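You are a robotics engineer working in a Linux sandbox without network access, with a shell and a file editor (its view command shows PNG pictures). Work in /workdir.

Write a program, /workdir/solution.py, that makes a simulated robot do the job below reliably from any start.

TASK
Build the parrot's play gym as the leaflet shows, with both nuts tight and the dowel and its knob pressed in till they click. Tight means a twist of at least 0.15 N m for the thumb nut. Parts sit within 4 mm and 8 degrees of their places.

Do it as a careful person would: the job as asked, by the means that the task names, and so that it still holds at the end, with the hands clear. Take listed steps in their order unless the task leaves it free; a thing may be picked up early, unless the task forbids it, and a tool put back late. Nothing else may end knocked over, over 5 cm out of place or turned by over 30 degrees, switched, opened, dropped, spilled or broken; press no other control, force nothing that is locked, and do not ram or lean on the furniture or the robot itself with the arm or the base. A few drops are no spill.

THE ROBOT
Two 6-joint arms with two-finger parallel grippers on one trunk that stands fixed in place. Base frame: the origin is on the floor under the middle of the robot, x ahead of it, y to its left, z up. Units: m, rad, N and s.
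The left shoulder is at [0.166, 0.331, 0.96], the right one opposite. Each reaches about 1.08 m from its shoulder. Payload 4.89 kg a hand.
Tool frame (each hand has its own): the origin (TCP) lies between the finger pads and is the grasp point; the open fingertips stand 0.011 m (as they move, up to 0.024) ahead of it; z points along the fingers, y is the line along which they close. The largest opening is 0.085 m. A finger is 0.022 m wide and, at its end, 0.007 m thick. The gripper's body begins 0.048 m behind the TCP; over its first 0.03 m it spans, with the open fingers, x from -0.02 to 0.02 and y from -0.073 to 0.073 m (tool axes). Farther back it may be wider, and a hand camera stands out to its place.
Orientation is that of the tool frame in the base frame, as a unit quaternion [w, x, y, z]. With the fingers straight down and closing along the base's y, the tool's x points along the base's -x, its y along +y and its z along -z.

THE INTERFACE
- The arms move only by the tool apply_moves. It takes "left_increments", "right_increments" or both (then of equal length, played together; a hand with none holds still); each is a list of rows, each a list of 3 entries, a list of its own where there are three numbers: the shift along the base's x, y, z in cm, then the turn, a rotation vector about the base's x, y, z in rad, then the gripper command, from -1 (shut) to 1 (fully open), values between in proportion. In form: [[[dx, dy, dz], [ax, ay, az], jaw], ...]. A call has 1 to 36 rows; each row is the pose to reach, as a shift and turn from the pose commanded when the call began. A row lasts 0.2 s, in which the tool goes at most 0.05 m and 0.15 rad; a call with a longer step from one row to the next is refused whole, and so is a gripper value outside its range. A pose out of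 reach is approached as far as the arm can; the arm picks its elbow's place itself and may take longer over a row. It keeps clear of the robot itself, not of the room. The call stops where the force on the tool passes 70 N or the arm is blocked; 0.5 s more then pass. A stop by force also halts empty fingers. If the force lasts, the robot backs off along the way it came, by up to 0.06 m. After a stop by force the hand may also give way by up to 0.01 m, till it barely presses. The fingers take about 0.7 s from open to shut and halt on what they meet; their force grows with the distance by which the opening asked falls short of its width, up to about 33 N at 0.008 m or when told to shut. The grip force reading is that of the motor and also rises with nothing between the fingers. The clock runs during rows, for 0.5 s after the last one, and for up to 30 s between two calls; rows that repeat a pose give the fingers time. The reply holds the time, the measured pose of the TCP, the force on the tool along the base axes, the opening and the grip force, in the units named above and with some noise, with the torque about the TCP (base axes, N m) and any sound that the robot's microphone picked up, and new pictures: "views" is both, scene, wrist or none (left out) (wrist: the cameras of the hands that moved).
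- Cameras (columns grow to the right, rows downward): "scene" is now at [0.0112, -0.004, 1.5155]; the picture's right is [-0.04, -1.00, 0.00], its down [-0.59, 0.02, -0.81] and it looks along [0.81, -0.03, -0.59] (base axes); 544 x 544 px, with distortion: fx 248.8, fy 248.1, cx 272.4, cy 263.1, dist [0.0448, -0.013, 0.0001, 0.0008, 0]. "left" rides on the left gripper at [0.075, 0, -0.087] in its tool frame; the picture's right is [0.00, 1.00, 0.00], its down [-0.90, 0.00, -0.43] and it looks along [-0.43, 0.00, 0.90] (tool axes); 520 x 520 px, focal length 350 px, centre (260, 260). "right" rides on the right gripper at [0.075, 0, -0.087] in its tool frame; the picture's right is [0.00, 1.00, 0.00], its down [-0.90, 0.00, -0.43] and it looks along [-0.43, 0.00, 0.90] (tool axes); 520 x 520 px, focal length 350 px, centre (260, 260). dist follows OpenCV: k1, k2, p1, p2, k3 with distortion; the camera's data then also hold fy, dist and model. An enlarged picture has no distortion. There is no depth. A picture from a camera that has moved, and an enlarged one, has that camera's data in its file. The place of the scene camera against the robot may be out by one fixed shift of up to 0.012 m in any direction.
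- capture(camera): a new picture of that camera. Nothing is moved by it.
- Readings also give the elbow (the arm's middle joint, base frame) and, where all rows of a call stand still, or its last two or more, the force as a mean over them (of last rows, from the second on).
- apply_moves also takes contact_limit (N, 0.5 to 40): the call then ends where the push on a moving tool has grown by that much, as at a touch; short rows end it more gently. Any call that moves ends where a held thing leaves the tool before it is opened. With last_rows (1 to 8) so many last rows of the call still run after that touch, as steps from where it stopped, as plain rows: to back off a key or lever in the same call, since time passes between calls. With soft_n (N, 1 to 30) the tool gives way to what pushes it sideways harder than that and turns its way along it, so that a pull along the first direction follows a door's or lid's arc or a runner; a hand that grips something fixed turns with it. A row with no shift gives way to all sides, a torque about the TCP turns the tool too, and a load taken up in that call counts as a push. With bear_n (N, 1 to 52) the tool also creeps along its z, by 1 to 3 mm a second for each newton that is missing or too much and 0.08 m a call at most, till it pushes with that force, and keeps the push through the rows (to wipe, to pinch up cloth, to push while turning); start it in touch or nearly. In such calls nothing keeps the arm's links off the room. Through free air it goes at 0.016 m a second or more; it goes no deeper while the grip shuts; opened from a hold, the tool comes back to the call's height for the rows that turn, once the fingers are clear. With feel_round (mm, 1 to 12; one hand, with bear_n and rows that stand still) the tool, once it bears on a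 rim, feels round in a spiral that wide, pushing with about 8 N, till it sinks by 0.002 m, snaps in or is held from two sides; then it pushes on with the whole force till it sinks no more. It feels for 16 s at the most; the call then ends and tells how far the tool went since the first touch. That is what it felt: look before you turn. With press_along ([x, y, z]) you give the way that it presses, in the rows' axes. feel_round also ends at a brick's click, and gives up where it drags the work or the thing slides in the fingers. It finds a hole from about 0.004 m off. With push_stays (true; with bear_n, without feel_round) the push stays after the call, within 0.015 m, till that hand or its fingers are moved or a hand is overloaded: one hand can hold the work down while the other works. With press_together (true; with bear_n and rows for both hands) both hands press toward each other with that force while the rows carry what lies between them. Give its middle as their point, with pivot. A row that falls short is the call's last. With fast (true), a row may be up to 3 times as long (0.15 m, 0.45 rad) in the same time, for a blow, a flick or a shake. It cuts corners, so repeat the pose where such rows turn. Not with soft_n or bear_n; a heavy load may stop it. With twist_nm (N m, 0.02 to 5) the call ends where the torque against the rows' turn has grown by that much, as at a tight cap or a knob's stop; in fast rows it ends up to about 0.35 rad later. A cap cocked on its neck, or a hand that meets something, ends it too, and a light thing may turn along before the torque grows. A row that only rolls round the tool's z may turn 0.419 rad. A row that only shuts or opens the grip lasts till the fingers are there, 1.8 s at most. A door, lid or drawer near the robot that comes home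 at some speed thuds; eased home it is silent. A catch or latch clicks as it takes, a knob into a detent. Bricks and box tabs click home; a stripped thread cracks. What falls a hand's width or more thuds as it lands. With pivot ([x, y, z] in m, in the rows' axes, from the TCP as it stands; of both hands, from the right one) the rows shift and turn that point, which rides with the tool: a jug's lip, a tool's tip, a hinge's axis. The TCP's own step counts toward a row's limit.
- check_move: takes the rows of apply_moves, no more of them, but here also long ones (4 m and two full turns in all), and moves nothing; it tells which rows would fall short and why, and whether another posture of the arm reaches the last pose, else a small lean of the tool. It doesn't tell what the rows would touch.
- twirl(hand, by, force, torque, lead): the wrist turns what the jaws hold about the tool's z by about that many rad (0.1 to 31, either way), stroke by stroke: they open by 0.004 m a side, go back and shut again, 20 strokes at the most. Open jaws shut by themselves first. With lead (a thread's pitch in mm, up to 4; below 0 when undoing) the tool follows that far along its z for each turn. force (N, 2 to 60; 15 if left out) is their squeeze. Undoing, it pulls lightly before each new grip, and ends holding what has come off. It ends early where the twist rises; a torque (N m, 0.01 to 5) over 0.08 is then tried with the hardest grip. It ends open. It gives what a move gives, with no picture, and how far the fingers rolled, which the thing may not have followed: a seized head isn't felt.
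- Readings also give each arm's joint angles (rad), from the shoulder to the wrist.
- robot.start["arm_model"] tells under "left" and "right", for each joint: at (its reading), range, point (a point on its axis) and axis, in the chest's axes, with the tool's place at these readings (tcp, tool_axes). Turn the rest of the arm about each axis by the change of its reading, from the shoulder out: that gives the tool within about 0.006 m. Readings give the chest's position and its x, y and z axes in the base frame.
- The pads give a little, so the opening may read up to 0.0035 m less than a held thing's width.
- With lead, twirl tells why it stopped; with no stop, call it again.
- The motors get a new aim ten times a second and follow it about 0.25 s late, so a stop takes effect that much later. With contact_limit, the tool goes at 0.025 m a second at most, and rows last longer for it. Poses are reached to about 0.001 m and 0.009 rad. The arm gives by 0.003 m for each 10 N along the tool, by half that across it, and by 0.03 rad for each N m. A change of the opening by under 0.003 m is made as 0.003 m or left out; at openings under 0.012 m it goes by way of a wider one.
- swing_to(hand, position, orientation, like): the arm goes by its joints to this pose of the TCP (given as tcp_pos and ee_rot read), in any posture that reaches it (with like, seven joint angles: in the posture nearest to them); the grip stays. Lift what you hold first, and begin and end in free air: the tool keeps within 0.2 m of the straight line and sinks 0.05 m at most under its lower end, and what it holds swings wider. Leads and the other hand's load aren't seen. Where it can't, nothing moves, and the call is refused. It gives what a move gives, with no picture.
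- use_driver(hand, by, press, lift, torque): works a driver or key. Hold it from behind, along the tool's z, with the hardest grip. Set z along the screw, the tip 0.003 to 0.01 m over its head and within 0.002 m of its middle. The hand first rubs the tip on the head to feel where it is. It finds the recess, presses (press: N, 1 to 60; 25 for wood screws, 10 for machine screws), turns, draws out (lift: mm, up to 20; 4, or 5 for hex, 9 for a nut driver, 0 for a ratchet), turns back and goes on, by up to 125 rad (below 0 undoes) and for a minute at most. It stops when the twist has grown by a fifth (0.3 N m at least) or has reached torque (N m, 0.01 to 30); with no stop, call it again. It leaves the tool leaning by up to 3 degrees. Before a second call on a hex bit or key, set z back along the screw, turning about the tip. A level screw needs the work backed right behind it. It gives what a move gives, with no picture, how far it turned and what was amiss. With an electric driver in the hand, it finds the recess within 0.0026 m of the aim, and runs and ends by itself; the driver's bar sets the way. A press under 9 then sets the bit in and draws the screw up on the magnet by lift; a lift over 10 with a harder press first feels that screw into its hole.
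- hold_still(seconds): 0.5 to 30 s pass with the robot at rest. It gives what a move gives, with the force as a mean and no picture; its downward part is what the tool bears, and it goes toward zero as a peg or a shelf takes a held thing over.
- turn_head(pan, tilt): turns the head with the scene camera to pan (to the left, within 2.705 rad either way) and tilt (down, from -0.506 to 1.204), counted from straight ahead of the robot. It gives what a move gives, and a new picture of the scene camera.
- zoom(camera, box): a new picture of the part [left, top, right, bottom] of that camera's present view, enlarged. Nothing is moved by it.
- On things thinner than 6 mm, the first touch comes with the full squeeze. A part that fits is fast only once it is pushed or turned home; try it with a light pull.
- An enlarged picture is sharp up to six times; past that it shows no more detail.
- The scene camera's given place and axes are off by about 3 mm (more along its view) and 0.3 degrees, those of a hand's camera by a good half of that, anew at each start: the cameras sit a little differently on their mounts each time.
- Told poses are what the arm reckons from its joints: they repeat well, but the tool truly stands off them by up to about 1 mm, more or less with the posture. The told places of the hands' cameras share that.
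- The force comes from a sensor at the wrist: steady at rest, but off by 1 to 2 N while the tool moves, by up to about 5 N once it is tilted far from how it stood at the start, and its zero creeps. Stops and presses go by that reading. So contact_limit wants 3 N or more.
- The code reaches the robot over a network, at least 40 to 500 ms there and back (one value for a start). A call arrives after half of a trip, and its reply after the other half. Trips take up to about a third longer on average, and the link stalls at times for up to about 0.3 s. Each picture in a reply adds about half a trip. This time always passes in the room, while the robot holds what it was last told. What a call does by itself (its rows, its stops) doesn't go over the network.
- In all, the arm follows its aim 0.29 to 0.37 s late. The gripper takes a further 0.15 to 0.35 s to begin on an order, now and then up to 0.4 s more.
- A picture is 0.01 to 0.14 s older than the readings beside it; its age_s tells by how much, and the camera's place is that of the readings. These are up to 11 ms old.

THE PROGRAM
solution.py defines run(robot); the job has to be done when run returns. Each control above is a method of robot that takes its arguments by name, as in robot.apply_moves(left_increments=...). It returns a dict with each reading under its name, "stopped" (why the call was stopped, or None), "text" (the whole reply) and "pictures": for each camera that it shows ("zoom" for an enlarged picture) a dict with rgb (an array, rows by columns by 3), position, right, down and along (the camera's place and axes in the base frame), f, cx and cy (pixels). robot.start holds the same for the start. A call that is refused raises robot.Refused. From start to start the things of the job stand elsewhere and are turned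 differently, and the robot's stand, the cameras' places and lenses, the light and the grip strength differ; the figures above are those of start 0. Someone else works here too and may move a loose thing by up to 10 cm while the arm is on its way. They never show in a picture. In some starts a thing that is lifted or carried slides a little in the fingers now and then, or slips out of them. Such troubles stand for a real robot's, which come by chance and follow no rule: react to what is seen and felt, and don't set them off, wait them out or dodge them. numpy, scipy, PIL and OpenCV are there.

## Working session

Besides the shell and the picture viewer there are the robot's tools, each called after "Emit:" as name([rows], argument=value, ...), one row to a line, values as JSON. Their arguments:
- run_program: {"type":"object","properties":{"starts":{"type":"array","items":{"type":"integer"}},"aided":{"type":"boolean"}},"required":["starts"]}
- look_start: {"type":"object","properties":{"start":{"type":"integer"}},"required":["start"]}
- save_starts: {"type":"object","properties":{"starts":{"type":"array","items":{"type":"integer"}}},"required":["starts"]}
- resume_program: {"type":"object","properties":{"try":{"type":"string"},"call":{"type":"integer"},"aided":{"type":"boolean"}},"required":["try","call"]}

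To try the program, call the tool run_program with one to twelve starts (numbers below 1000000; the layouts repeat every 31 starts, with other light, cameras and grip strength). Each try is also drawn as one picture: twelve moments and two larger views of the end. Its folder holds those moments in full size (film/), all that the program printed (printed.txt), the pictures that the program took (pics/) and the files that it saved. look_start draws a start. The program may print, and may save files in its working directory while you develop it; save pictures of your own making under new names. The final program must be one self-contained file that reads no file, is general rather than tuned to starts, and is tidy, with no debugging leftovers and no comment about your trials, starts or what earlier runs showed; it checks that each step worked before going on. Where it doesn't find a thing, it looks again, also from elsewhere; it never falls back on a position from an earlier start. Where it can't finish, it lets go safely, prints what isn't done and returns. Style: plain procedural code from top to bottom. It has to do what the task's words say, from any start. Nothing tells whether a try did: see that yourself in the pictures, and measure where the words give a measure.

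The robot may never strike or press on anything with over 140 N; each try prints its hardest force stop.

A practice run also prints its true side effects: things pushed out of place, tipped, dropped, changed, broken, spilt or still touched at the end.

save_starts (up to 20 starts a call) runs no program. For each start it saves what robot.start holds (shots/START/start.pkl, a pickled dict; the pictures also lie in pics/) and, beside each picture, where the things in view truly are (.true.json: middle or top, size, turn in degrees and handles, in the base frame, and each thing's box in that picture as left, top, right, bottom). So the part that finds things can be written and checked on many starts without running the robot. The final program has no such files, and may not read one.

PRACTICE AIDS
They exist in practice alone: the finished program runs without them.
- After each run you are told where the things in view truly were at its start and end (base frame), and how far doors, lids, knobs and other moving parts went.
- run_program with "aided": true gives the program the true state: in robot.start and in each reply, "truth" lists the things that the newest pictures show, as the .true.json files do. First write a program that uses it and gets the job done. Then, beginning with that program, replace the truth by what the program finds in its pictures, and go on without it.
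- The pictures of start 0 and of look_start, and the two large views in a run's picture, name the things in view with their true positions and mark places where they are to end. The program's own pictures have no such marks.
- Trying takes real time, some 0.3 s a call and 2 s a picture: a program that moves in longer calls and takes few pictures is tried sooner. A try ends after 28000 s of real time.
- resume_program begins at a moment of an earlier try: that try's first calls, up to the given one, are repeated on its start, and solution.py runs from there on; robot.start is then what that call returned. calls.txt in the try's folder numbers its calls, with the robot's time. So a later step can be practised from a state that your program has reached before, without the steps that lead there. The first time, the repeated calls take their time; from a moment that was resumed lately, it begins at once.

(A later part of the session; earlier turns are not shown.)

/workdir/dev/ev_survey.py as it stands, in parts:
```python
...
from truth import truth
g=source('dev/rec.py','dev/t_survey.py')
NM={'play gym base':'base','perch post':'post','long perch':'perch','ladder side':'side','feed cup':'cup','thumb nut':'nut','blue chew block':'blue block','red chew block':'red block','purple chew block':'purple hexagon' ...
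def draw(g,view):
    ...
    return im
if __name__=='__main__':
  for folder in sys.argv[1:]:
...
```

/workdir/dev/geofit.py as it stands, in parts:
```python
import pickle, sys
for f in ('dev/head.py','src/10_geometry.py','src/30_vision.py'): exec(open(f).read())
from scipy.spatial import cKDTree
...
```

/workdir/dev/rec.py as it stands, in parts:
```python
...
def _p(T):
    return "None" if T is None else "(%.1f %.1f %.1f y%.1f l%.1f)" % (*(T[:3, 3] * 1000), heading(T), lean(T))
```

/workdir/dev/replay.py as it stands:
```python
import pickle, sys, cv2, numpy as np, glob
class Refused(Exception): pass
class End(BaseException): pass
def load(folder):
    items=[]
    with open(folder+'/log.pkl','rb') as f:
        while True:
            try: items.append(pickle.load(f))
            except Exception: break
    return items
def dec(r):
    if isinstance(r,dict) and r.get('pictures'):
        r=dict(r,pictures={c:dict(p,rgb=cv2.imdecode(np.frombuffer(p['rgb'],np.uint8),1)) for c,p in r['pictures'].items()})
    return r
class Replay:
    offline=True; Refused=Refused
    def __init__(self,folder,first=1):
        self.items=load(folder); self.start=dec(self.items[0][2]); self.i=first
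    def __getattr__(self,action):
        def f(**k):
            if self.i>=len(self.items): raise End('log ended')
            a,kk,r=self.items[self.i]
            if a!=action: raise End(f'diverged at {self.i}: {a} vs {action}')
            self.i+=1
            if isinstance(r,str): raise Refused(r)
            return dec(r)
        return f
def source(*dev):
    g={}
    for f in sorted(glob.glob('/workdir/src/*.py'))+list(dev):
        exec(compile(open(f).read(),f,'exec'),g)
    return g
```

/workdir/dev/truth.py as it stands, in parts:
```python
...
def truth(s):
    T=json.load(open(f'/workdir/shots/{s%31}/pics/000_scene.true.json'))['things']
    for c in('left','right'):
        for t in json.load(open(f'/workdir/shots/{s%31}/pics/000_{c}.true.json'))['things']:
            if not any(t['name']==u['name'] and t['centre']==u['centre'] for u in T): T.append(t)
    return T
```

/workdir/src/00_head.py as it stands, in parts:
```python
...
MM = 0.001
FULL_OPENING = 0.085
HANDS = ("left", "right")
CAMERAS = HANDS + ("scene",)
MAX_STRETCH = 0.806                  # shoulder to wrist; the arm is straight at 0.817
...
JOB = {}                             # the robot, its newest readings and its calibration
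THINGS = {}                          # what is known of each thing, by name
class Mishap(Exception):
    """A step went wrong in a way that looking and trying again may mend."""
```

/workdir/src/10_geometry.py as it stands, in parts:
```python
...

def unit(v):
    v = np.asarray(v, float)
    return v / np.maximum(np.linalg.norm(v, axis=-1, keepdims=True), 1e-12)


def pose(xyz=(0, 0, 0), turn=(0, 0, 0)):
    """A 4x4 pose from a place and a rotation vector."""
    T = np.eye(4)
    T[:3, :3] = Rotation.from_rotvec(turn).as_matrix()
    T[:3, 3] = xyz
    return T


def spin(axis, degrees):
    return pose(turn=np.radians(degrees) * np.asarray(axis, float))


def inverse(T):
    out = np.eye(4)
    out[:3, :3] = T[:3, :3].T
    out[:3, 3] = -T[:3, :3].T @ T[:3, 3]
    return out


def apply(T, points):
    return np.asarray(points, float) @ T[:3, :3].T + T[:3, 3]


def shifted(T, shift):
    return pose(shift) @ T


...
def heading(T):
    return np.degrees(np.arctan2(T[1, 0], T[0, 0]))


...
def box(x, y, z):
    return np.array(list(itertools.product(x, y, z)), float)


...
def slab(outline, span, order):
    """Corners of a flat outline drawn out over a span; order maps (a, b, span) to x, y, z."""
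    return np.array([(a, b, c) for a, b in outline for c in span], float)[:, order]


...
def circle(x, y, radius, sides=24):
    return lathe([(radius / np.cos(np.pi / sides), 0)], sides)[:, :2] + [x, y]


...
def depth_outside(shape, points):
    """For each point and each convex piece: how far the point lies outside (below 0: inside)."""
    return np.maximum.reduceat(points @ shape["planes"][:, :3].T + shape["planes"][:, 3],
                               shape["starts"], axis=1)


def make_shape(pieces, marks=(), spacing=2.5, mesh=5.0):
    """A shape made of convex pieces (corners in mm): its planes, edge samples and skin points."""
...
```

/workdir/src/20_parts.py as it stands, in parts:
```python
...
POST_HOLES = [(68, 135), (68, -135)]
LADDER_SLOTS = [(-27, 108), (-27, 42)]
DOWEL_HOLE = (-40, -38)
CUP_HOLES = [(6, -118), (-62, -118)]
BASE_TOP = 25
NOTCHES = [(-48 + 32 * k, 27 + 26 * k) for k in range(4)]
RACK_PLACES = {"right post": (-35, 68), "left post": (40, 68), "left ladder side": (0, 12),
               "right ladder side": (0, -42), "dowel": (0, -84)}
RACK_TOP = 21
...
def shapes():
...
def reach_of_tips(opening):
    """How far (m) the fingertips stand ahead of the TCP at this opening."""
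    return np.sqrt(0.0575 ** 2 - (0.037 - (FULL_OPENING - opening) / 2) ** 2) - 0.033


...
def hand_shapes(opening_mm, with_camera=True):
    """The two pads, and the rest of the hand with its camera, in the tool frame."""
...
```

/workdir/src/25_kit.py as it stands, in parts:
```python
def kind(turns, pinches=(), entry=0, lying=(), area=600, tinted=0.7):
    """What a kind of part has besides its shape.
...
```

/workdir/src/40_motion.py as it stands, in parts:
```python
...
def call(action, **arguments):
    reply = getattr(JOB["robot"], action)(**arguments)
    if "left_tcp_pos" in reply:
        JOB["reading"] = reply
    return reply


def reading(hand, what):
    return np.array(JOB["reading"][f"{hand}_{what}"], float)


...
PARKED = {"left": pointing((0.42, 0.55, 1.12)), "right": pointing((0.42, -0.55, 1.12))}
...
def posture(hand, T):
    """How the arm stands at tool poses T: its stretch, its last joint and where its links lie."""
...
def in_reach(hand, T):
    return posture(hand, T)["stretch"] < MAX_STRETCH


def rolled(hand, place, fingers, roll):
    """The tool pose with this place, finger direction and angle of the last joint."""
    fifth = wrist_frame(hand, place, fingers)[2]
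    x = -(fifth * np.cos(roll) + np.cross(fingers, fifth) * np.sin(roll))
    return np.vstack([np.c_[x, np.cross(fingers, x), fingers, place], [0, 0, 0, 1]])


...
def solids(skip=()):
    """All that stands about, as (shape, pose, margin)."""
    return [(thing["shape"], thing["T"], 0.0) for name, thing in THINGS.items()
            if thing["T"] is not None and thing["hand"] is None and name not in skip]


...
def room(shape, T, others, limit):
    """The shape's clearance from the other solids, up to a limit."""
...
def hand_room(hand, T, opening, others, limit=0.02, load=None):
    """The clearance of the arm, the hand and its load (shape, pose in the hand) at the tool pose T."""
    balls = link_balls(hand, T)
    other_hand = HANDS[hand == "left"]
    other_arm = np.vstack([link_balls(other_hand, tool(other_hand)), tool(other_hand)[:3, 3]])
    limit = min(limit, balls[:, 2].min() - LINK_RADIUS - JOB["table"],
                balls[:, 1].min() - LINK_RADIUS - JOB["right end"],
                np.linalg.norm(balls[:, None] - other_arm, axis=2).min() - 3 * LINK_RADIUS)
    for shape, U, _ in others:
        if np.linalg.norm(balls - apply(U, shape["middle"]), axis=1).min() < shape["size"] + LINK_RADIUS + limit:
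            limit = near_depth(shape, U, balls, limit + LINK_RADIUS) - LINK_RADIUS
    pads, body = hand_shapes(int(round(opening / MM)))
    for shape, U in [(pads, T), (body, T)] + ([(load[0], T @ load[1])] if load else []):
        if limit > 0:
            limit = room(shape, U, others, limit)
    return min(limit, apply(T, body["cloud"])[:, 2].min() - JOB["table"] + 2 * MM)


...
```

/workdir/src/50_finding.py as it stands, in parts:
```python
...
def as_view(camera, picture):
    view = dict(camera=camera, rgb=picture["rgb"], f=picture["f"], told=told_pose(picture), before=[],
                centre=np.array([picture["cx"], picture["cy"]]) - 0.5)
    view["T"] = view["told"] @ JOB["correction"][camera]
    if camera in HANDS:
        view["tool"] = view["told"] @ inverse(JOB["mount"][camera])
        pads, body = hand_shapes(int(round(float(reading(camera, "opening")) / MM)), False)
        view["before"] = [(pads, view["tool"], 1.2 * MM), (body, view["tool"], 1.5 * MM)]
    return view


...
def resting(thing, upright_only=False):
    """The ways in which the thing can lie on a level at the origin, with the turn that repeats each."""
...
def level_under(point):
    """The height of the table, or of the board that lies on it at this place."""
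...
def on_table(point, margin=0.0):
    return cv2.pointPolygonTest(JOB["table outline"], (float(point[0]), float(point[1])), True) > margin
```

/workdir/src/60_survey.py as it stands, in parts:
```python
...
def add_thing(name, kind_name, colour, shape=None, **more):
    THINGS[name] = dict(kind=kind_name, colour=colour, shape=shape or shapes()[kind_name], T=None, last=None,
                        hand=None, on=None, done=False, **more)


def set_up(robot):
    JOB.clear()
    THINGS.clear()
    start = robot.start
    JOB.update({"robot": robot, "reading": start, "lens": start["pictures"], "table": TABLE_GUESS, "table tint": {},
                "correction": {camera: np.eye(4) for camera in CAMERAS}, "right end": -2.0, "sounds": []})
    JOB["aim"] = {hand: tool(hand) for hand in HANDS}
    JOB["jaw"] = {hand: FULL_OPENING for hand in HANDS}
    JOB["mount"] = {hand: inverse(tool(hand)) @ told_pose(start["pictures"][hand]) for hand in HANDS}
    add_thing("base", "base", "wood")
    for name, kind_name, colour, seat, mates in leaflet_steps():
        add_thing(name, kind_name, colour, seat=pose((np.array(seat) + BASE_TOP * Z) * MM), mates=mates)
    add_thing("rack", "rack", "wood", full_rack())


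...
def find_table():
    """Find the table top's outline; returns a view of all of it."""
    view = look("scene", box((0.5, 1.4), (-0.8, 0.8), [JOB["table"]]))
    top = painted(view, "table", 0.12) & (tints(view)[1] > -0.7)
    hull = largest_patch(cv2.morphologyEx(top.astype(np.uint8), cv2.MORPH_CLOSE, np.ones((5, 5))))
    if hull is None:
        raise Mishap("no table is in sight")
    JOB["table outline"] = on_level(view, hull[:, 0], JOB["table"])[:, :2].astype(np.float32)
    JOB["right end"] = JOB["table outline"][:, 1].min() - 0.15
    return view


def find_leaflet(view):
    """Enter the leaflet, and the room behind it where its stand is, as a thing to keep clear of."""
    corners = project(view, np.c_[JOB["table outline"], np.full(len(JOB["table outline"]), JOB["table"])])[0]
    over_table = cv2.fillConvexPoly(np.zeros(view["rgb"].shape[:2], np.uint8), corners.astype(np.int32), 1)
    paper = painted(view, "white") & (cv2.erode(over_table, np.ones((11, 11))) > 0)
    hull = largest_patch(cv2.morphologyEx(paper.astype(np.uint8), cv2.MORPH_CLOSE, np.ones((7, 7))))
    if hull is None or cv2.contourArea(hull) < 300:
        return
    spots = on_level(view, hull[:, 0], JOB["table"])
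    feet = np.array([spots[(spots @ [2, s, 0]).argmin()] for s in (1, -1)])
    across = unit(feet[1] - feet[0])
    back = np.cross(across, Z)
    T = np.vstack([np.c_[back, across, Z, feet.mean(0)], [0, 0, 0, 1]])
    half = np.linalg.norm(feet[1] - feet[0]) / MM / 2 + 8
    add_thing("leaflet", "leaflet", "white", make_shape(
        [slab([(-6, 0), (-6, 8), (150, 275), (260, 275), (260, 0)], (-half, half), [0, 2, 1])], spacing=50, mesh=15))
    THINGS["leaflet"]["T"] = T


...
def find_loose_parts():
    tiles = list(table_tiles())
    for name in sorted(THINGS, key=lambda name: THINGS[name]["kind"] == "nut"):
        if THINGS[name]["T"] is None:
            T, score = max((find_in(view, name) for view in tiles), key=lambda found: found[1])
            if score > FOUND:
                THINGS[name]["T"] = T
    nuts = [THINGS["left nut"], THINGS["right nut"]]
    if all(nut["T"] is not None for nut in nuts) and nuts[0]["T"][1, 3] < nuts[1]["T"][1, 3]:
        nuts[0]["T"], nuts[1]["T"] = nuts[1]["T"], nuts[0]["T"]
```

```bash
cd /workdir && python - <<'E'
s=open('src/25_kit.py').read()
s='''def kind(turns, pinches=(), lying=(), area=600, tinted=0.7):
    """What a kind of part has besides its shape.

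    turns: how many turns about z leave it the same; pinches: (point, closing axis, width, extra cost);
    lying: the ways it can rest other than upright, each with the turn that repeats it;
    area: what it covers from above (mm2); tinted: the share of it that shows its colour."""
    return dict(turns=np.array([spin(Z, 360 * k / turns) for k in range(turns)]), pinches=pinches,
                rests=[(np.eye(4), 0 if turns == ROUND else 360 / turns), *lying], area=area, tinted=tinted)


def bar_pinches(places, z, width):
    return [((0, y, z), np.array([np.cos(roll), 0, np.sin(roll)]), width, abs(y) / 80 + 2 * abs(roll))
            for y in places for roll in np.radians([0, -7, 7, -13, 13])]


ROUND = 24
ON_SIDE, ON_EDGE, UPSIDE_DOWN = (spin(Y, 90), 360), (spin(Y, 90), 180), (spin(X, 180), 0)
KINDS = {
    "base": kind(1, area=64000),
    "rack": kind(1, area=30000),
    "post": kind(4, [((0, 0, z), Y, 22, z / 300) for z in (60, 80, 100, 120, 138)], [ON_SIDE], 3000),
    "perch": kind(2, bar_pinches((0, -35, 35, -70, 70), 9, 18), [ON_SIDE], 5500),
    "nut": kind(ROUND, [((0, 0, 10), Y, 28, 0)], [UPSIDE_DOWN, ON_SIDE], tinted=0.4),
    "side": kind(1, [((x, 0, z), s * Y, 12, abs(x) / 100) for s in (1, -1)
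                     for x, z in ((48, 95), (16, 70), (0, 45), (-16, 43), (32, 80))],
                 [(spin(X, 90), 360), (spin(X, -90), 360)], 1500),
    "rung": kind(2, bar_pinches((0,), 0, 14), area=1800),
    "dowel": kind(ROUND, [((0, 0, z), Y, 10, z / 200) for z in (30, 55, 80, 105)], [(spin(Y, 93), 360)], 900),
    "block": kind(4, [((0, 0, 9), Y, 31.8, 0)], [ON_EDGE], 1000),
    "hexagon": kind(6, [((0, 0, 9), X, 34.3, 0), ((0, 0, 9), Y, 39.6, 3)], [ON_EDGE], 1000),
    "wheel": kind(ROUND, [((0, 0, 9), Y, 38, 0)], [ON_EDGE], 1000),
    "knob": kind(ROUND, [((0, 0, 9), Y, 24, 0)], [ON_SIDE], 450),
    "cup": kind(ROUND, [((0, 0, 35), Y, 49.8, 0)], [UPSIDE_DOWN, (spin(Y, 85), 360)], 1900, 0.25),
}


def leaflet_steps():
    """The parts in the leaflet's order.

    Each has a name, kind, colour, seat over the base's top (mm), the parts that it goes onto,
    and how far (mm) it slides from the first touch to its seat."""
    posts, sides = ("left post", "right post"), ("left ladder side", "right ladder side")
    slot_x, slot_y = np.mean(LADDER_SLOTS, 0)
    stack = (("blue", "block", 6), ("orange", "wheel", 24), ("purple", "hexagon", 40), ("yellow", "wheel", 58),
             ("red", "block", 74), ("green", "knob", 105))
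    return [
        *[(name, "post", "wood", (*hole, 0), (), 16) for name, hole in zip(posts[::-1], POST_HOLES[::-1])],
        ("perch", "perch", "wood", (POST_HOLES[0][0], 0, 150), posts, 26),
        *[(f"{side} nut", "nut", "white", (*hole, 168), (post,), 8) for side, hole, post in zip(HANDS, POST_HOLES, posts)],
        *[(name, "side", "wood", (*slot, 0), (), 12) for name, slot in zip(sides, LADDER_SLOTS)],
        *[(f"{colour} rung", "rung", colour, (slot_x + x, slot_y, z + 7), sides, 20)
          for colour, (x, z) in zip(("red", "yellow", "green", "blue"), NOTCHES)],
        ("dowel", "dowel", "wood", (*DOWEL_HOLE, 0), (), 14),
        *[(f"{colour} {piece}", piece, colour, (*DOWEL_HOLE, z), ("dowel",), 119 - z) for colour, piece, z in stack],
        *[(f"{row} cup", "cup", "steel", (*hole, -6), (), 6) for row, hole in zip(("back", "front"), CUP_HOLES)],
    ]


'''
open('src/25_kit.py','w').write(s)
s=open('src/60_survey.py').read()
s=s.replace('''    for name, kind_name, colour, seat, mates in leaflet_steps():
        add_thing(name, kind_name, colour, seat=pose((np.array(seat) + BASE_TOP * Z) * MM), mates=mates)''','''    for name, kind_name, colour, seat, mates, entry in leaflet_steps():
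        add_thing(name, kind_name, colour, seat=pose((seat + BASE_TOP * Z) * MM), mates=mates, entry=entry * MM)''')
s=s.replace('''T = np.vstack([np.c_[back, across, Z, feet.mean(0)], [0, 0, 0, 1]])''','''T = frame(back, across, Z, feet.mean(0))''')
open('src/60_survey.py','w').write(s)
s=open('src/10_geometry.py').read()
s=s.replace('''def spin(axis''','''def frame(x, y, z, origin):
    return np.vstack([np.c_[x, y, z, origin], [0, 0, 0, 1]])


def spin(axis''',1)
open('src/10_geometry.py','w').write(s)
s=open('src/40_motion.py').read()
s=s.replace('''np.vstack([np.c_[x, np.cross(fingers, x), fingers, place], [0, 0, 0, 1]])''','''frame(x, np.cross(fingers, x), fingers, place)''')
open('src/40_motion.py','w').write(s)
s=open('src/00_head.py').read()
s=s.replace('''HANDS = (''','''FINGER_GAP = 0.009                   # how much wider than a part the fingers open for it
HANDS = (''')
open('src/00_head.py','w').write(s)
E
cat > src/70_planning.py <<'E'
# ---------------------------------------------------------------- choosing grips

@functools.lru_cache(maxsize=None)
def grips(kind_name):
    """The ways to hold a kind of part: tool poses in the part's frame, their widths and their costs."""
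    shape, found = shapes()[kind_name], []
    offsets = np.array(list(itertools.product((0, -7, 7), [0], (3.5, 5, 7, 11, 17))))
    pad = box(np.arange(-10, 11, 2.5), (1, -1), -np.arange(1, 37, 2.5))
    for point, closing, width, extra in KINDS[kind_name]["pinches"]:
        down = unit(closing * closing[2] - Z)
        for angle in range(-180, 180, 10):
            start = frame(np.cross(closing, down), closing, down, np.array(point) * MM) @ spin(Y, angle)
            touch, bite = [depth_outside(shape, apply(start, (offsets[:, None] + pad * [1, y, 1]).reshape(-1, 3) * MM))
                           .min(1).reshape(len(offsets), -1) < 0 for y in (width / 2 - 0.4, width / 2 + 0.9)]
            for offset, touched in zip(offsets[~bite.any(1)], touch[~bite.any(1)]):
                if touched.sum() >= 4:
                    spread = np.sqrt(pad[touched][:, [0, 2]].var(0).sum())
                    found.append((start @ pose(offset * MM - Z * reach_of_tips(width * MM)), width * MM,
                                  extra + 4 / (spread + 0.5) + 0.03 * abs(offset[0]) + 1.5 / offset[2]))
    return [np.array(column) for column in zip(*found)]


def pose_costs(hand, at, lift):
    """How awkward tool poses are, from which the tool must also rise by lift; inf where out of reach."""
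    stance = posture(hand, at)
    stretch = np.maximum(stance["stretch"], posture(hand, shifted(at, Z * lift))["stretch"])
    tilt = np.degrees(np.arccos(np.clip(-at[..., 2, 2], -1, 1)))
    cost = ((tilt / 50) ** 2 + np.maximum(0, stretch - 0.775) / 0.04 + 0.15 * np.abs(stance["roll"])
            + 0.8 * np.maximum(0, at[..., 2, 0]))
    return np.where((stretch < MAX_STRETCH - 0.002) & (tilt < 76), cost, np.inf)


def site(name, T, lift):
    """A pose at which the part is to be taken or left, with a first cost of each grip and turn there."""
    thing = THINGS[name]
    held, widths, _ = grips(thing["kind"])
    at = (T @ KINDS[thing["kind"]]["turns"])[None] @ held[:, None]
    lowest = (at[..., 2, 3] + reach_of_tips(widths)[:, None] * at[..., 2, 2] - 0.011 * np.abs(at[..., 2, 0])
              - ((widths[:, None] + FINGER_GAP) / 2 + 0.007) * np.abs(at[..., 2, 1]))
    over_floor = (lowest - apply(T, thing["shape"]["cloud"])[:, 2].min()) / MM
    usable = (over_floor > 1.5) & (at[..., 2, 2] < -0.2)
    costs = {hand: np.full(usable.shape, np.inf) for hand in HANDS}
    for hand in HANDS:
        costs[hand][usable] = pose_costs(hand, at[usable], lift) + 0.5 * np.maximum(0, 2.5 - over_floor[usable])
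    return dict(name=name, T=T, lift=lift, at=at, costs=costs, hovers={})


def way_out(hand, name, T, at, width, spare):
    """A clear way for the open hand from the part at T: the pose where it ends and its clearance."""
    others, part = solids([name]), [(THINGS[name]["shape"], T, 0.0)]
    opening, best = width + FINGER_GAP, (None, 0.0)
    for way in (-at[:3, 2], unit(Z - at[:3, 2]), Z):
        least = spare
        for distance in np.arange(0.012, 0.2, 0.012):
            U = shifted(at, way * distance)
            least = hand_room(hand, U, opening, others, least) if in_reach(hand, U) else 0.0
            if least <= best[1] or min(room(shape, U, part, 2 * MM) for shape in hand_shapes(in_mm(opening))) < 2 * MM:
                break
            if distance > 0.03 and all(hand_room(hand, U, o, part + others, 0.01) >= 0.01 for o in (0.0, opening)):
                best = U, least
                break
        if best[1] >= spare:
            break
    return best


def access(hand, name, T, at, width, lift):
    """For the tool pose at which the part at T is held: where the empty hand hovers, and the least clearance."""
    others, part = solids([name]), [(THINGS[name]["shape"], T, 0.0)]
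    if min(room(hand_shapes(in_mm(o))[1], at, part, 2 * MM) for o in (width, width + FINGER_GAP)) < 2 * MM:
        return None, 0.0
    spare = hand_room(hand, at, width + FINGER_GAP, others, AMPLE_ROOM)
    for height in np.linspace(0, lift, int(lift / 0.015) + 2):
        if spare > LEAST_ROOM:
            spare = hand_room(hand, shifted(at, Z * height), width, others, spare)
    return way_out(hand, name, T, at, width, spare) if spare > LEAST_ROOM else (None, 0.0)


def check_site(place, hand, grip, turn):
    """Add to a first cost what the lack of room makes of it."""
    width = grips(THINGS[place["name"]]["kind"])[1][grip]
    hover, spare = access(hand, place["name"], place["T"], place["at"][grip, turn], width, place["lift"])
    place["hovers"][hand, grip, turn] = hover
    place["costs"][hand][grip, turn] += (AMPLE_ROOM - spare) / (3 * MM) if spare > LEAST_ROOM else np.inf


def totals(source, target):
    own = grips(THINGS[source["name"]]["kind"])[2]
    return np.array([own + source["costs"][hand].min(1) + target["costs"][hand].min(1) for hand in HANDS])


def choose_grip(source, target, patience=1500):
    """The best hand and grip to bring the part from one site to the other, or None."""
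    held, widths, own = grips(THINGS[source["name"]]["kind"])
    total, best = totals(source, target), None
    for count in range(patience):
        side, grip = np.unravel_index(total.argmin(), total.shape)
        if total[side, grip] >= (best["cost"] - 0.01 * count if best else np.inf):
            break
        hand = HANDS[side]
        keys = [(hand, grip, place["costs"][hand][grip].argmin()) for place in (source, target)]
        unchecked = [(place, key) for place, key in zip((source, target), keys) if key not in place["hovers"]]
        if unchecked:
            check_site(unchecked[-1][0], *unchecked[-1][1])
            total[side, grip] = own[grip] + source["costs"][hand][grip].min() + target["costs"][hand][grip].min()
        else:
            best = dict(hand=hand, cost=total[side, grip], width=widths[grip], hover=source["hovers"][keys[0]],
                        take=source["at"][keys[0][1:]], leave=target["at"][keys[1][1:]], T=target["T"])
    return best


def free_spots(name, count):
    """Roomy places on the table or on the bare base, where both hands can get at a part."""
    shape = THINGS[name]["shape"]
    spots = box(np.arange(0.6, 0.95, 0.025), np.arange(-0.25, 0.26, 0.025), [0])
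    spots[:, 2] = [level_under(spot) for spot in spots]
    spare = np.array([min(0.06, cv2.pointPolygonTest(JOB["table outline"], tuple(spot[:2]), True) - 0.03) for spot in spots])
    for other_name, other in THINGS.items():
        if other["T"] is not None and other_name != name:
            outline_xy = cv2.convexHull(apply(other["T"], other["shape"]["cloud"])[:, :2].astype(np.float32))
            apart = np.array([-cv2.pointPolygonTest(outline_xy, tuple(spot[:2]), True) for spot in spots])
            spare = np.minimum(spare, np.abs(apart) if other_name == "base" else apart)
            if other_name == "base":
                holes = apply(other["T"], other["shape"]["points"][other["shape"]["owner"] < 0])
                if shape["size"] < 0.05:
                    spare = np.minimum(spare, np.linalg.norm(spots[:, None, :2] - holes[:, :2], axis=2).min(1) + 0.005)
                spare[[any(np.linalg.norm(apply(inverse(other["T"]), spot)[:2] / MM - hole) < 25 for hole in CUP_HOLES)
                       for spot in spots]] = 0
    far = np.hypot(spots[:, 0] - 0.06, np.abs(spots[:, 1]) + 0.42)
    worth, chosen = np.where(spare > 0.022, np.minimum(spare, 0.045) - 0.12 * far, -np.inf), []
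    while len(chosen) < count and worth.max() > -np.inf:
        chosen.append(spots[worth.argmax()])
        worth[np.linalg.norm(spots - chosen[-1], axis=1) < 0.06] = -np.inf
    return chosen


def rest_sites(name):
    """Sites at which the part can be laid down for a while."""
    thing = THINGS[name]
    ways = resting(thing)[thing["kind"] in ("post", "side", "dowel"):]
    for spot, (rest, period) in itertools.product(free_spots(name, 5), ways):
        for yaw in np.arange(0, period or 1, 30):
            T = pose(spot) @ spin(Z, yaw) @ rest
            feet = apply(T, thing["shape"]["cloud"])
            steady = all(abs(level_under(p) - spot[2]) < MM and on_table(p, 0.03) for p in feet[::1 + len(feet) // 40])
            if steady and room(thing["shape"], shifted(T, Z * 0.008), solids([name]), 0.007) >= 0.007:
                yield site(name, T, LIFT_OFF)


def seat_pose(name, height=0.0):
    """Where the part belongs, raised by a height, going by how the base and its mates truly stand."""
    thing, base = THINGS[name], THINGS["base"]["T"]
    T = base @ shifted(thing["seat"], Z * height)
    if not thing["mates"]:
        return T
    mates = [THINGS[mate] for mate in thing["mates"]]
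    anchors = [(thing["seat"][0, 3], mate["seat"][1, 3], thing["seat"][2, 3] + height) for mate in mates]
    found = np.array([apply(mate["T"] @ inverse(mate["seat"]), anchor) for mate, anchor in zip(mates, anchors)])
    yaw = np.degrees(np.arctan2(*(found[0] - found[-1])[1::-1])) - 90 if len(mates) > 1 else heading(T)
    return pose([*found.mean(0)[:2], T[2, 3]]) @ spin(Z, yaw)


def plan_move(name):
    """How to bring the part to its seat, or else to a place from where that can be done."""
    thing = THINGS[name]
    source = site(name, thing["T"], thing["entry"] + HOVER if thing["on"] else LIFT_OFF)
    seat = site(name, seat_pose(name), thing["entry"] + HOVER)
    direct = choose_grip(source, seat)
    best = dict(direct, final=True) if direct else None
    if best is None or best["cost"] > AWKWARD:
        bounds = [(totals(source, rest).min() + totals(rest, seat).min(), rest) for rest in rest_sites(name)]
        for bound, rest in sorted(bounds, key=lambda pair: pair[0])[:25]:
            if bound >= (best["cost"] - (not best["final"]) if best else np.inf):
                break
            first = choose_grip(source, rest, 400)
            second = first and choose_grip(rest, seat, 400)
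            if second and (best is None or first["cost"] + second["cost"] < best["cost"]):
                best = dict(first, final=False, cost=first["cost"] + second["cost"])
    if best is None:
        raise Mishap(f"there is no grip that brings the {name} to its place")
    return best


E
python - <<'E'
s=open('/workdir/src/00_head.py').read()
s=s.replace('''HANDS = (''','''LEAST_ROOM, AMPLE_ROOM = 0.0012, 0.007
HOVER = 0.008                        # how far a part hovers over its first touch while it is lined up
LIFT_OFF = 0.02
AWKWARD = 8.0                        # the cost of a grip from which laying the part down first may pay
HANDS = (''')
open('/workdir/src/00_head.py','w').write(s)
s=open('/workdir/src/10_geometry.py').read()
s=s.replace('''def unit(v):''','''def in_mm(length):
    return int(round(float(length) / MM))


def unit(v):''',1)
open('/workdir/src/10_geometry.py','w').write(s)
for f,a,b in (('40_motion','int(round(opening / MM))','in_mm(opening)'),('50_finding','int(round(float(reading(camera, "opening")) / MM))','in_mm(reading(camera, "opening"))')):
    s=open(f'/workdir/src/{f}.py').read(); assert a in s; open(f'/workdir/src/{f}.py','w').write(s.replace(a,b))
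E
cat > dev/dry.py <<'E'
"""Kinematic dry run of the planner on true layouts."""
import sys,time,pickle; sys.path.insert(0,'dev')
from replay import *
from truth import truth
g=source('dev/rec.py'); globals().update(g); _p=g['_p']
NM={'play gym base':'base','long perch':'perch','blue chew block':'blue block','red chew block':'red block','purple chew block':'purple hexagon','orange chew wheel':'orange wheel','yellow chew wheel':'yellow wheel'}
def put_tool(hand,T):
    q=Rotation.from_matrix(T[:3,:3]).as_quat()
    JOB['reading'][hand+'_tcp_pos']=T[:3,3]; JOB['reading'][hand+'_ee_rot']=q[[3,0,1,2]]
def layout(s):
    class R: start=pickle.load(open(f'shots/{s%31}/start.pkl','rb'))
    set_up(R)
    for h in HANDS: put_tool(h,PARKED[h])
    tr=truth(s); cups=['back cup','front cup']; nuts=['left nut','right nut']
    for t in tr:
        n=NM.get(t['name'],t['name'])
        if n=='feed cup': n=cups.pop(0) if cups else None
        if n and 'nut' in n: n=nuts.pop(0) if nuts else None
        if n in THINGS and n!='dowel':
            sh=THINGS[n]['shape']; THINGS[n]['T']=pose([*t['centre'][:2],0.74-sh['low'][2]])@spin(Z,t['yaw']+90)
    posts=sorted([t for t in tr if t['name']=='perch post'],key=lambda t:t['centre'][0])
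    yaw=np.degrees(np.arctan2(*(np.array(posts[1]['centre'])-posts[0]['centre'])[1::-1]))
    R_=pose([*posts[0]['centre'][:2],0.74])@spin(Z,yaw)@pose([0.035,-0.068,0])
    THINGS['rack'].update(T=R_,shape=shapes()['rack'])
    for n,p in RACK_PLACES.items(): THINGS[n].update(T=R_@pose(np.array([*p,RACK_TOP])*MM),on='rack')
    JOB['table outline']=np.array([(0.575,-0.62),(1.33,-0.62),(1.33,0.64),(0.575,0.64)],np.float32); JOB['right end']=-0.77
    b=THINGS['base']['T']
    add_thing('leaflet','leaflet','white',make_shape([slab([(-6,0),(-6,8),(150,275),(260,275),(260,0)],(-218,218),[0,2,1])],spacing=50,mesh=15))
    THINGS['leaflet']['T']=pose([max(1.04,b[0,3]+0.15),b[1,3],0.74])
    rng=np.random.default_rng(s)
    for n,t in THINGS.items():
        while t['T'] is None:
            T=pose([rng.uniform(0.66,1.05),rng.uniform(-0.45,-0.1),0.74-t['shape']['low'][2]])
            if room(t['shape'],T,solids(),0.016)>=0.016 and level_under(T[:3,3])<0.741: t['T']=T
    a,b=THINGS['left nut'],THINGS['right nut']
    if a['T'][1,3]<b['T'][1,3]: a['T'],b['T']=b['T'],a['T']
def desc(hand,T):
    f=T[:3,2]; return "t%.0f a%.0f %s s%.3f"%(np.degrees(np.arccos(-f[2])),np.degrees(np.arctan2(f[1],f[0])),'over' if T[2,0]>0.05 else 'undr',posture(hand,T)['stretch'])
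if __name__=='__main__':
  verbose='-v' in sys.argv
  for s in [int(a) for a in sys.argv[1:] if a!='-v']:
    layout(s); out=[]; t00=time.time()
    for name,*_ in leaflet_steps():
        th=THINGS[name]
        for k in range(3):
            t0=time.time()
            try: p=plan_move(name)
            except Mishap as e: out.append('FAIL '+name); break
            if verbose: print(f"{name:18s} {p['hand']:5s} cost {p['cost']:.1f} {desc(p['hand'],p['take'])} -> {desc(p['hand'],p['leave'])} {'' if p['final'] else 'STAGE '+_p(p['T'])} grip {(inverse(p['T'])@p['leave'])[:3,3]*1000//1} {time.time()-t0:.1f}s")
            if not p['final']: out.append('stage %s %.1f'%(name,p['cost']))
            elif p['cost']>6.5: out.append('%s %.1f'%(name,p['cost']))
            th.update(T=p['T'],on=None)
            if p['final']: break
        th.update(T=seat_pose(name),on='base')
    print(s,_p(THINGS['base']['T']),'%.0fs'%(time.time()-t00),out,flush=True)
E
python dev/dry.py -v 0
```

```text
right post         left  cost 2.6 t40 a-4 undr s0.539 -> t40 a0 undr s0.781  grip [-17.   0.  68.] 0.4s
left post          left  cost 1.3 t20 a-4 undr s0.700 -> t20 a0 undr s0.748  grip [ -3.   0. 144.] 0.1s
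perch              left  cost 5.5 t31 a-72 undr s0.491 -> t31 a-78 undr s0.793  grip [-3. 74. 30.] 1.5s
left nut           right cost 4.5 t20 a30 undr s0.769 -> t20 a30 undr s0.575 STAGE (650.0 75.0 740.0 y0.0 l0.0) grip [-7. -4. 29.] 1.3s
left nut           left  cost 2.6 t20 a-15 undr s0.495 -> t20 a-30 undr s0.764  grip [-1.  0. 31.] 0.5s
right nut          right cost 3.1 t30 a0 undr s0.628 -> t30 a0 undr s0.771  grip [-5.  0. 31.] 0.4s
left ladder side   left  cost 1.0 t10 a-4 undr s0.694 -> t10 a0 undr s0.702  grip [ 6.  0. 82.] 1.8s
right ladder side  left  cost 1.1 t20 a-4 undr s0.620 -> t20 a0 undr s0.657  grip [-22.   0.  59.] 0.5s
red rung           left  cost 1.2 tnan a0 undr s0.517 -> t0 a0 undr s0.697  grip [ 0.  0. 17.] 0.4s
yellow rung        left  cost 1.1 t0 a0 undr s0.567 -> t0 a0 undr s0.732  grip [ 0.  0. 17.] 0.0s
green rung         left  cost 1.2 t0 a0 undr s0.602 -> t0 a0 undr s0.766  grip [ 0.  0. 17.] 0.0s
blue rung          left  cost 5.4 t21 a39 undr s0.795 -> t21 a-49 undr s0.595 STAGE (725.0 -0.0 749.5 y60.0 l0.0) grip [ 2.  0. 21.] 0.5s
blue rung          left  cost 2.8 t13 a60 undr s0.681 -> t13 a0 undr s0.744  grip [-5.  0. 20.] 0.2s
dowel              left  cost 1.2 t10 a-4 undr s0.690 -> t10 a-15 undr s0.739  grip [ -2.   0. 112.] 0.7s
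blue block         right cost 2.8 t30 a35 undr s0.525 -> t30 a90 undr s0.747  grip [ 0. -4. 28.] 0.4s
orange wheel       right cost 3.6 t30 a-40 undr s0.710 -> t30 a15 undr s0.693  grip [-4. -1. 29.] 2.1s
purple hexagon     right cost 3.4 t30 a52 undr s0.656 -> t30 a30 undr s0.688  grip [-4. -2. 29.] 1.3s
yellow wheel       left  cost 2.5 t10 a-37 undr s0.765 -> t10 a0 undr s0.737  grip [-4.  0. 28.] 5.6s
red block          right cost 2.6 t10 a-37 undr s0.485 -> t10 a0 undr s0.774  grip [-4.  0. 28.] 0.7s
green knob         right cost 1.5 t10 a0 undr s0.714 -> t10 a30 undr s0.773  grip [-4. -2. 29.] 0.2s
back cup           right cost 1.9 t10 a2 undr s0.651 -> t10 a-15 undr s0.776  grip [-1.  0. 39.] 0.5s
front cup          right cost 1.7 t10 a0 undr s0.774 -> t10 a30 undr s0.710  grip [ 4.  2. 46.] 0.1s
0 (889.0 73.0 740.0 y0.0 l0.0) 19s ['stage left nut 4.5', 'stage blue rung 5.4']/workdir/dev/dry.py:38: RuntimeWarning: invalid value encountered in arccos
  f=T[:3,2]; return "t%.0f a%.0f %s s%.3f"%(np.degrees(np.arccos(-f[2])),np.degrees(np.arctan2(f[1],f[0])),'over' if T[2,0]>0.05 else 'undr',posture(hand,T)['stretch'])
```

```bash
cd /workdir && sed -i 's/np.arccos(-f\[2\])/np.arccos(min(1,-f[2]))/' dev/dry.py && export OMP_NUM_THREADS=1 OPENBLAS_NUM_THREADS=1; (python dev/dry.py 1 2 3 4 5 6 7 8 9 > /tmp/a.txt 2>&1 &) ; python dev/dry.py 10 11 12 13 14 15 16 17 18 19 > /tmp/b.txt 2>&1; sleep 20; cat /tmp/a.txt /tmp/b.txt
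```

```text
1 (847.0 60.0 740.0 y1.0 l0.0) 21s []
2 (878.0 -36.0 740.0 y-7.0 l0.0) 17s []
3 (884.0 118.0 740.0 y-4.0 l0.0) 16s ['FAIL perch', 'stage left nut 3.9', 'stage blue rung 3.7']
4 (861.0 86.0 740.0 y9.0 l0.0) 17s ['FAIL red block']
5 (823.0 -26.0 740.0 y0.0 l0.0) 18s []
6 (849.0 26.0 740.0 y-1.0 l0.0) 28s ['FAIL back cup']
7 (883.0 70.0 740.0 y-3.0 l0.0) 11s ['stage perch 8.8', 'perch 7.6']
8 (874.0 46.0 740.0 y2.0 l0.0) 21s ['stage green rung 4.7', 'FAIL blue block']
9 (904.0 83.0 740.0 y1.0 l0.0) 10s ['FAIL perch']
10 (836.0 65.0 740.0 y-2.0 l0.0) 25s ['stage left nut 3.7']
11 (856.0 81.0 740.0 y0.0 l0.0) 19s []
12 (851.0 121.0 740.0 y3.0 l0.0) 14s ['FAIL blue block']
13 (855.0 81.0 740.0 y2.0 l0.0) 12s ['left nut 8.0']
14 (885.0 67.0 740.0 y1.0 l0.0) 11s ['stage left nut 3.9']
15 (855.0 50.0 740.0 y0.0 l0.0) 23s ['FAIL green rung']
16 (853.0 15.0 740.0 y-10.0 l0.0) 19s ['stage blue rung 5.4']
17 (869.0 -76.0 740.0 y0.0 l0.0) 14s ['stage right post 6.9']
18 (861.0 -52.0 740.0 y7.0 l0.0) 14s ['stage right post 6.9']
19 (879.0 53.0 740.0 y4.0 l0.0) 11s []
```

```bash
cd /workdir && cat > dev/dry2.py <<'E'
import sys; sys.path.insert(0,'dev')
from dry import *
def plot(size=520,mark=None):
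    im=np.full((size,size,3),(70,100,70),np.uint8)
    f=lambda P:np.c_[(0.62-P[:,1])*size/1.24,(1.45-P[:,0])*size/1.24].astype(np.int32)
    C={'wood':(120,190,220),'white':(255,255,255),'red':(0,0,220),'yellow':(0,220,220),'green':(0,200,0),'blue':(220,0,0),'purple':(200,0,160),'orange':(0,128,255),'steel':(160,160,160)}
    for n,t in sorted(THINGS.items(),key=lambda kv:-kv[1]['shape']['size']):
        if t['T'] is None: continue
        for c in t['shape']['corners']:
            h=cv2.convexHull(f(apply(t['T'],c))); cv2.fillConvexPoly(im,h,C[t['colour']]); cv2.polylines(im,[h],True,(0,0,0))
    if mark: cv2.circle(im,tuple(f(THINGS[mark]['T'][None,:3,3])[0]),20,(255,0,255),1)
    return im[60:size*3//4]
if __name__=='__main__':
  ims=[]
  for s,name in [(3,'perch'),(9,'perch'),(4,'red block'),(6,'back cup'),(8,'blue block'),(12,'blue block'),(15,'green rung'),(7,'perch')]:
    layout(s)
    for n,*_ in leaflet_steps():
        if n==name: break
        THINGS[n].update(T=seat_pose(n),on='base')
    ims.append(plot(mark=name))
    th=THINGS[name]
    a=site(name,th['T'],LIFT_OFF); b=site(name,seat_pose(name),th['entry']+HOVER)
    print(s,name,_p(th['T']),_p(b['T']),[(h,int(np.isfinite(a['costs'][h]).sum()),int(np.isfinite(b['costs'][h]).sum())) for h in HANDS],int(np.isfinite(totals(a,b)).sum()))
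  cv2.imwrite('dev/a.png',np.vstack([np.hstack(ims[i:i+2]) for i in range(0,8,2)]))
E
python dev/dry2.py
```

```text
Traceback (most recent call last):
  File "/workdir/dev/dry2.py", line 23, in <module>
    print(s,name,_p(th['T']),_p(b['T']),[(h,int(np.isfinite(a['costs'][h]).sum()),int(np.isfinite(b['costs'][h]).sum())) for h in HANDS],int(np.isfinite(totals(a,b)).sum()))
                 ^^
NameError: name '_p' is not defined. Did you mean: 'np'?
```

View /workdir/dev/a.png

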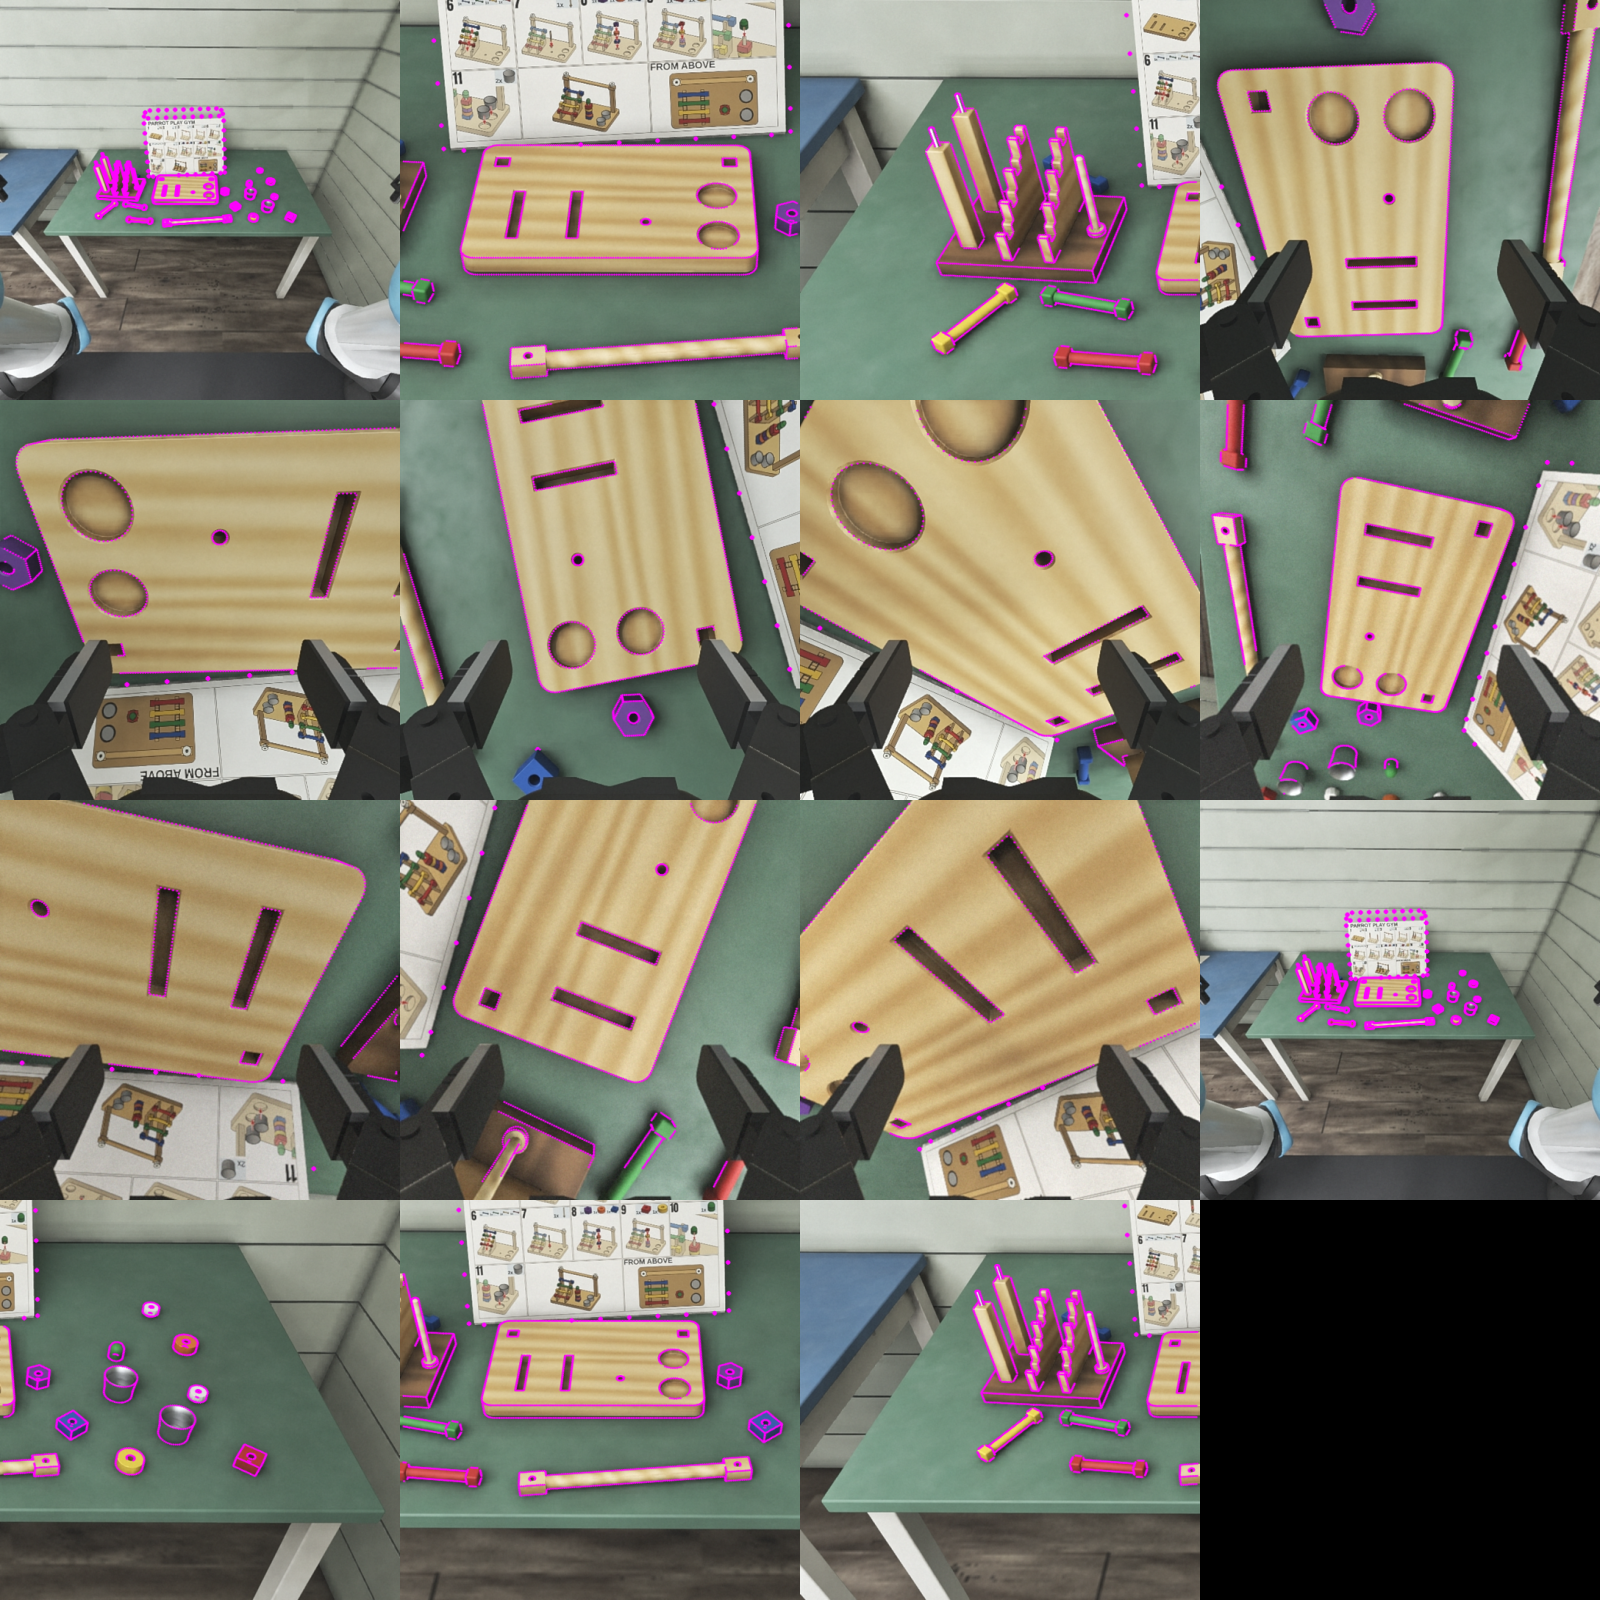

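```bash
cd /workdir && sed -i 's/^from dry import \*/from dry import *; _p=g["_p"]/' dev/dry2.py && python dev/dry2.py
```

```text
3 perch (734.0 125.0 740.0 y2.0 l0.0) (951.8 113.3 915.0 y-4.0 l0.0) [('left', 692, 0), ('right', 482, 0)] 0
9 perch (717.0 104.0 740.0 y-1.0 l0.0) (972.0 84.2 915.0 y1.0 l0.0) [('left', 692, 0), ('right', 536, 0)] 0
4 red block (1089.0 -324.0 740.0 y48.0 l0.0) (827.4 42.2 839.0 y9.0 l0.0) [('left', 0, 120), ('right', 0, 68)] 0
6 back cup (1009.0 -93.0 740.0 y-44.0 l0.0) (852.9 -92.1 759.0 y-1.0 l0.0) [('left', 1, 1606), ('right', 770, 3165)] 151
8 blue block (1035.0 -130.0 740.0 y-147.0 l0.0) (835.4 6.6 771.0 y2.0 l0.0) [('left', 0, 110), ('right', 24, 99)] 21
12 blue block (1092.0 -233.0 740.0 y-118.0 l0.0) (813.0 81.0 771.0 y3.0 l0.0) [('left', 0, 133), ('right', 0, 74)] 0
15 green rung (1013.0 112.0 749.5 y179.0 l0.0) (844.0 125.0 851.0 y0.0 l0.0) [('left', 0, 164), ('right', 0, 38)] 0
7 perch (730.0 61.0 740.0 y0.0 l0.0) (950.9 66.4 915.0 y-3.0 l0.0) [('left', 664, 0), ('right', 576, 6)] 6
```

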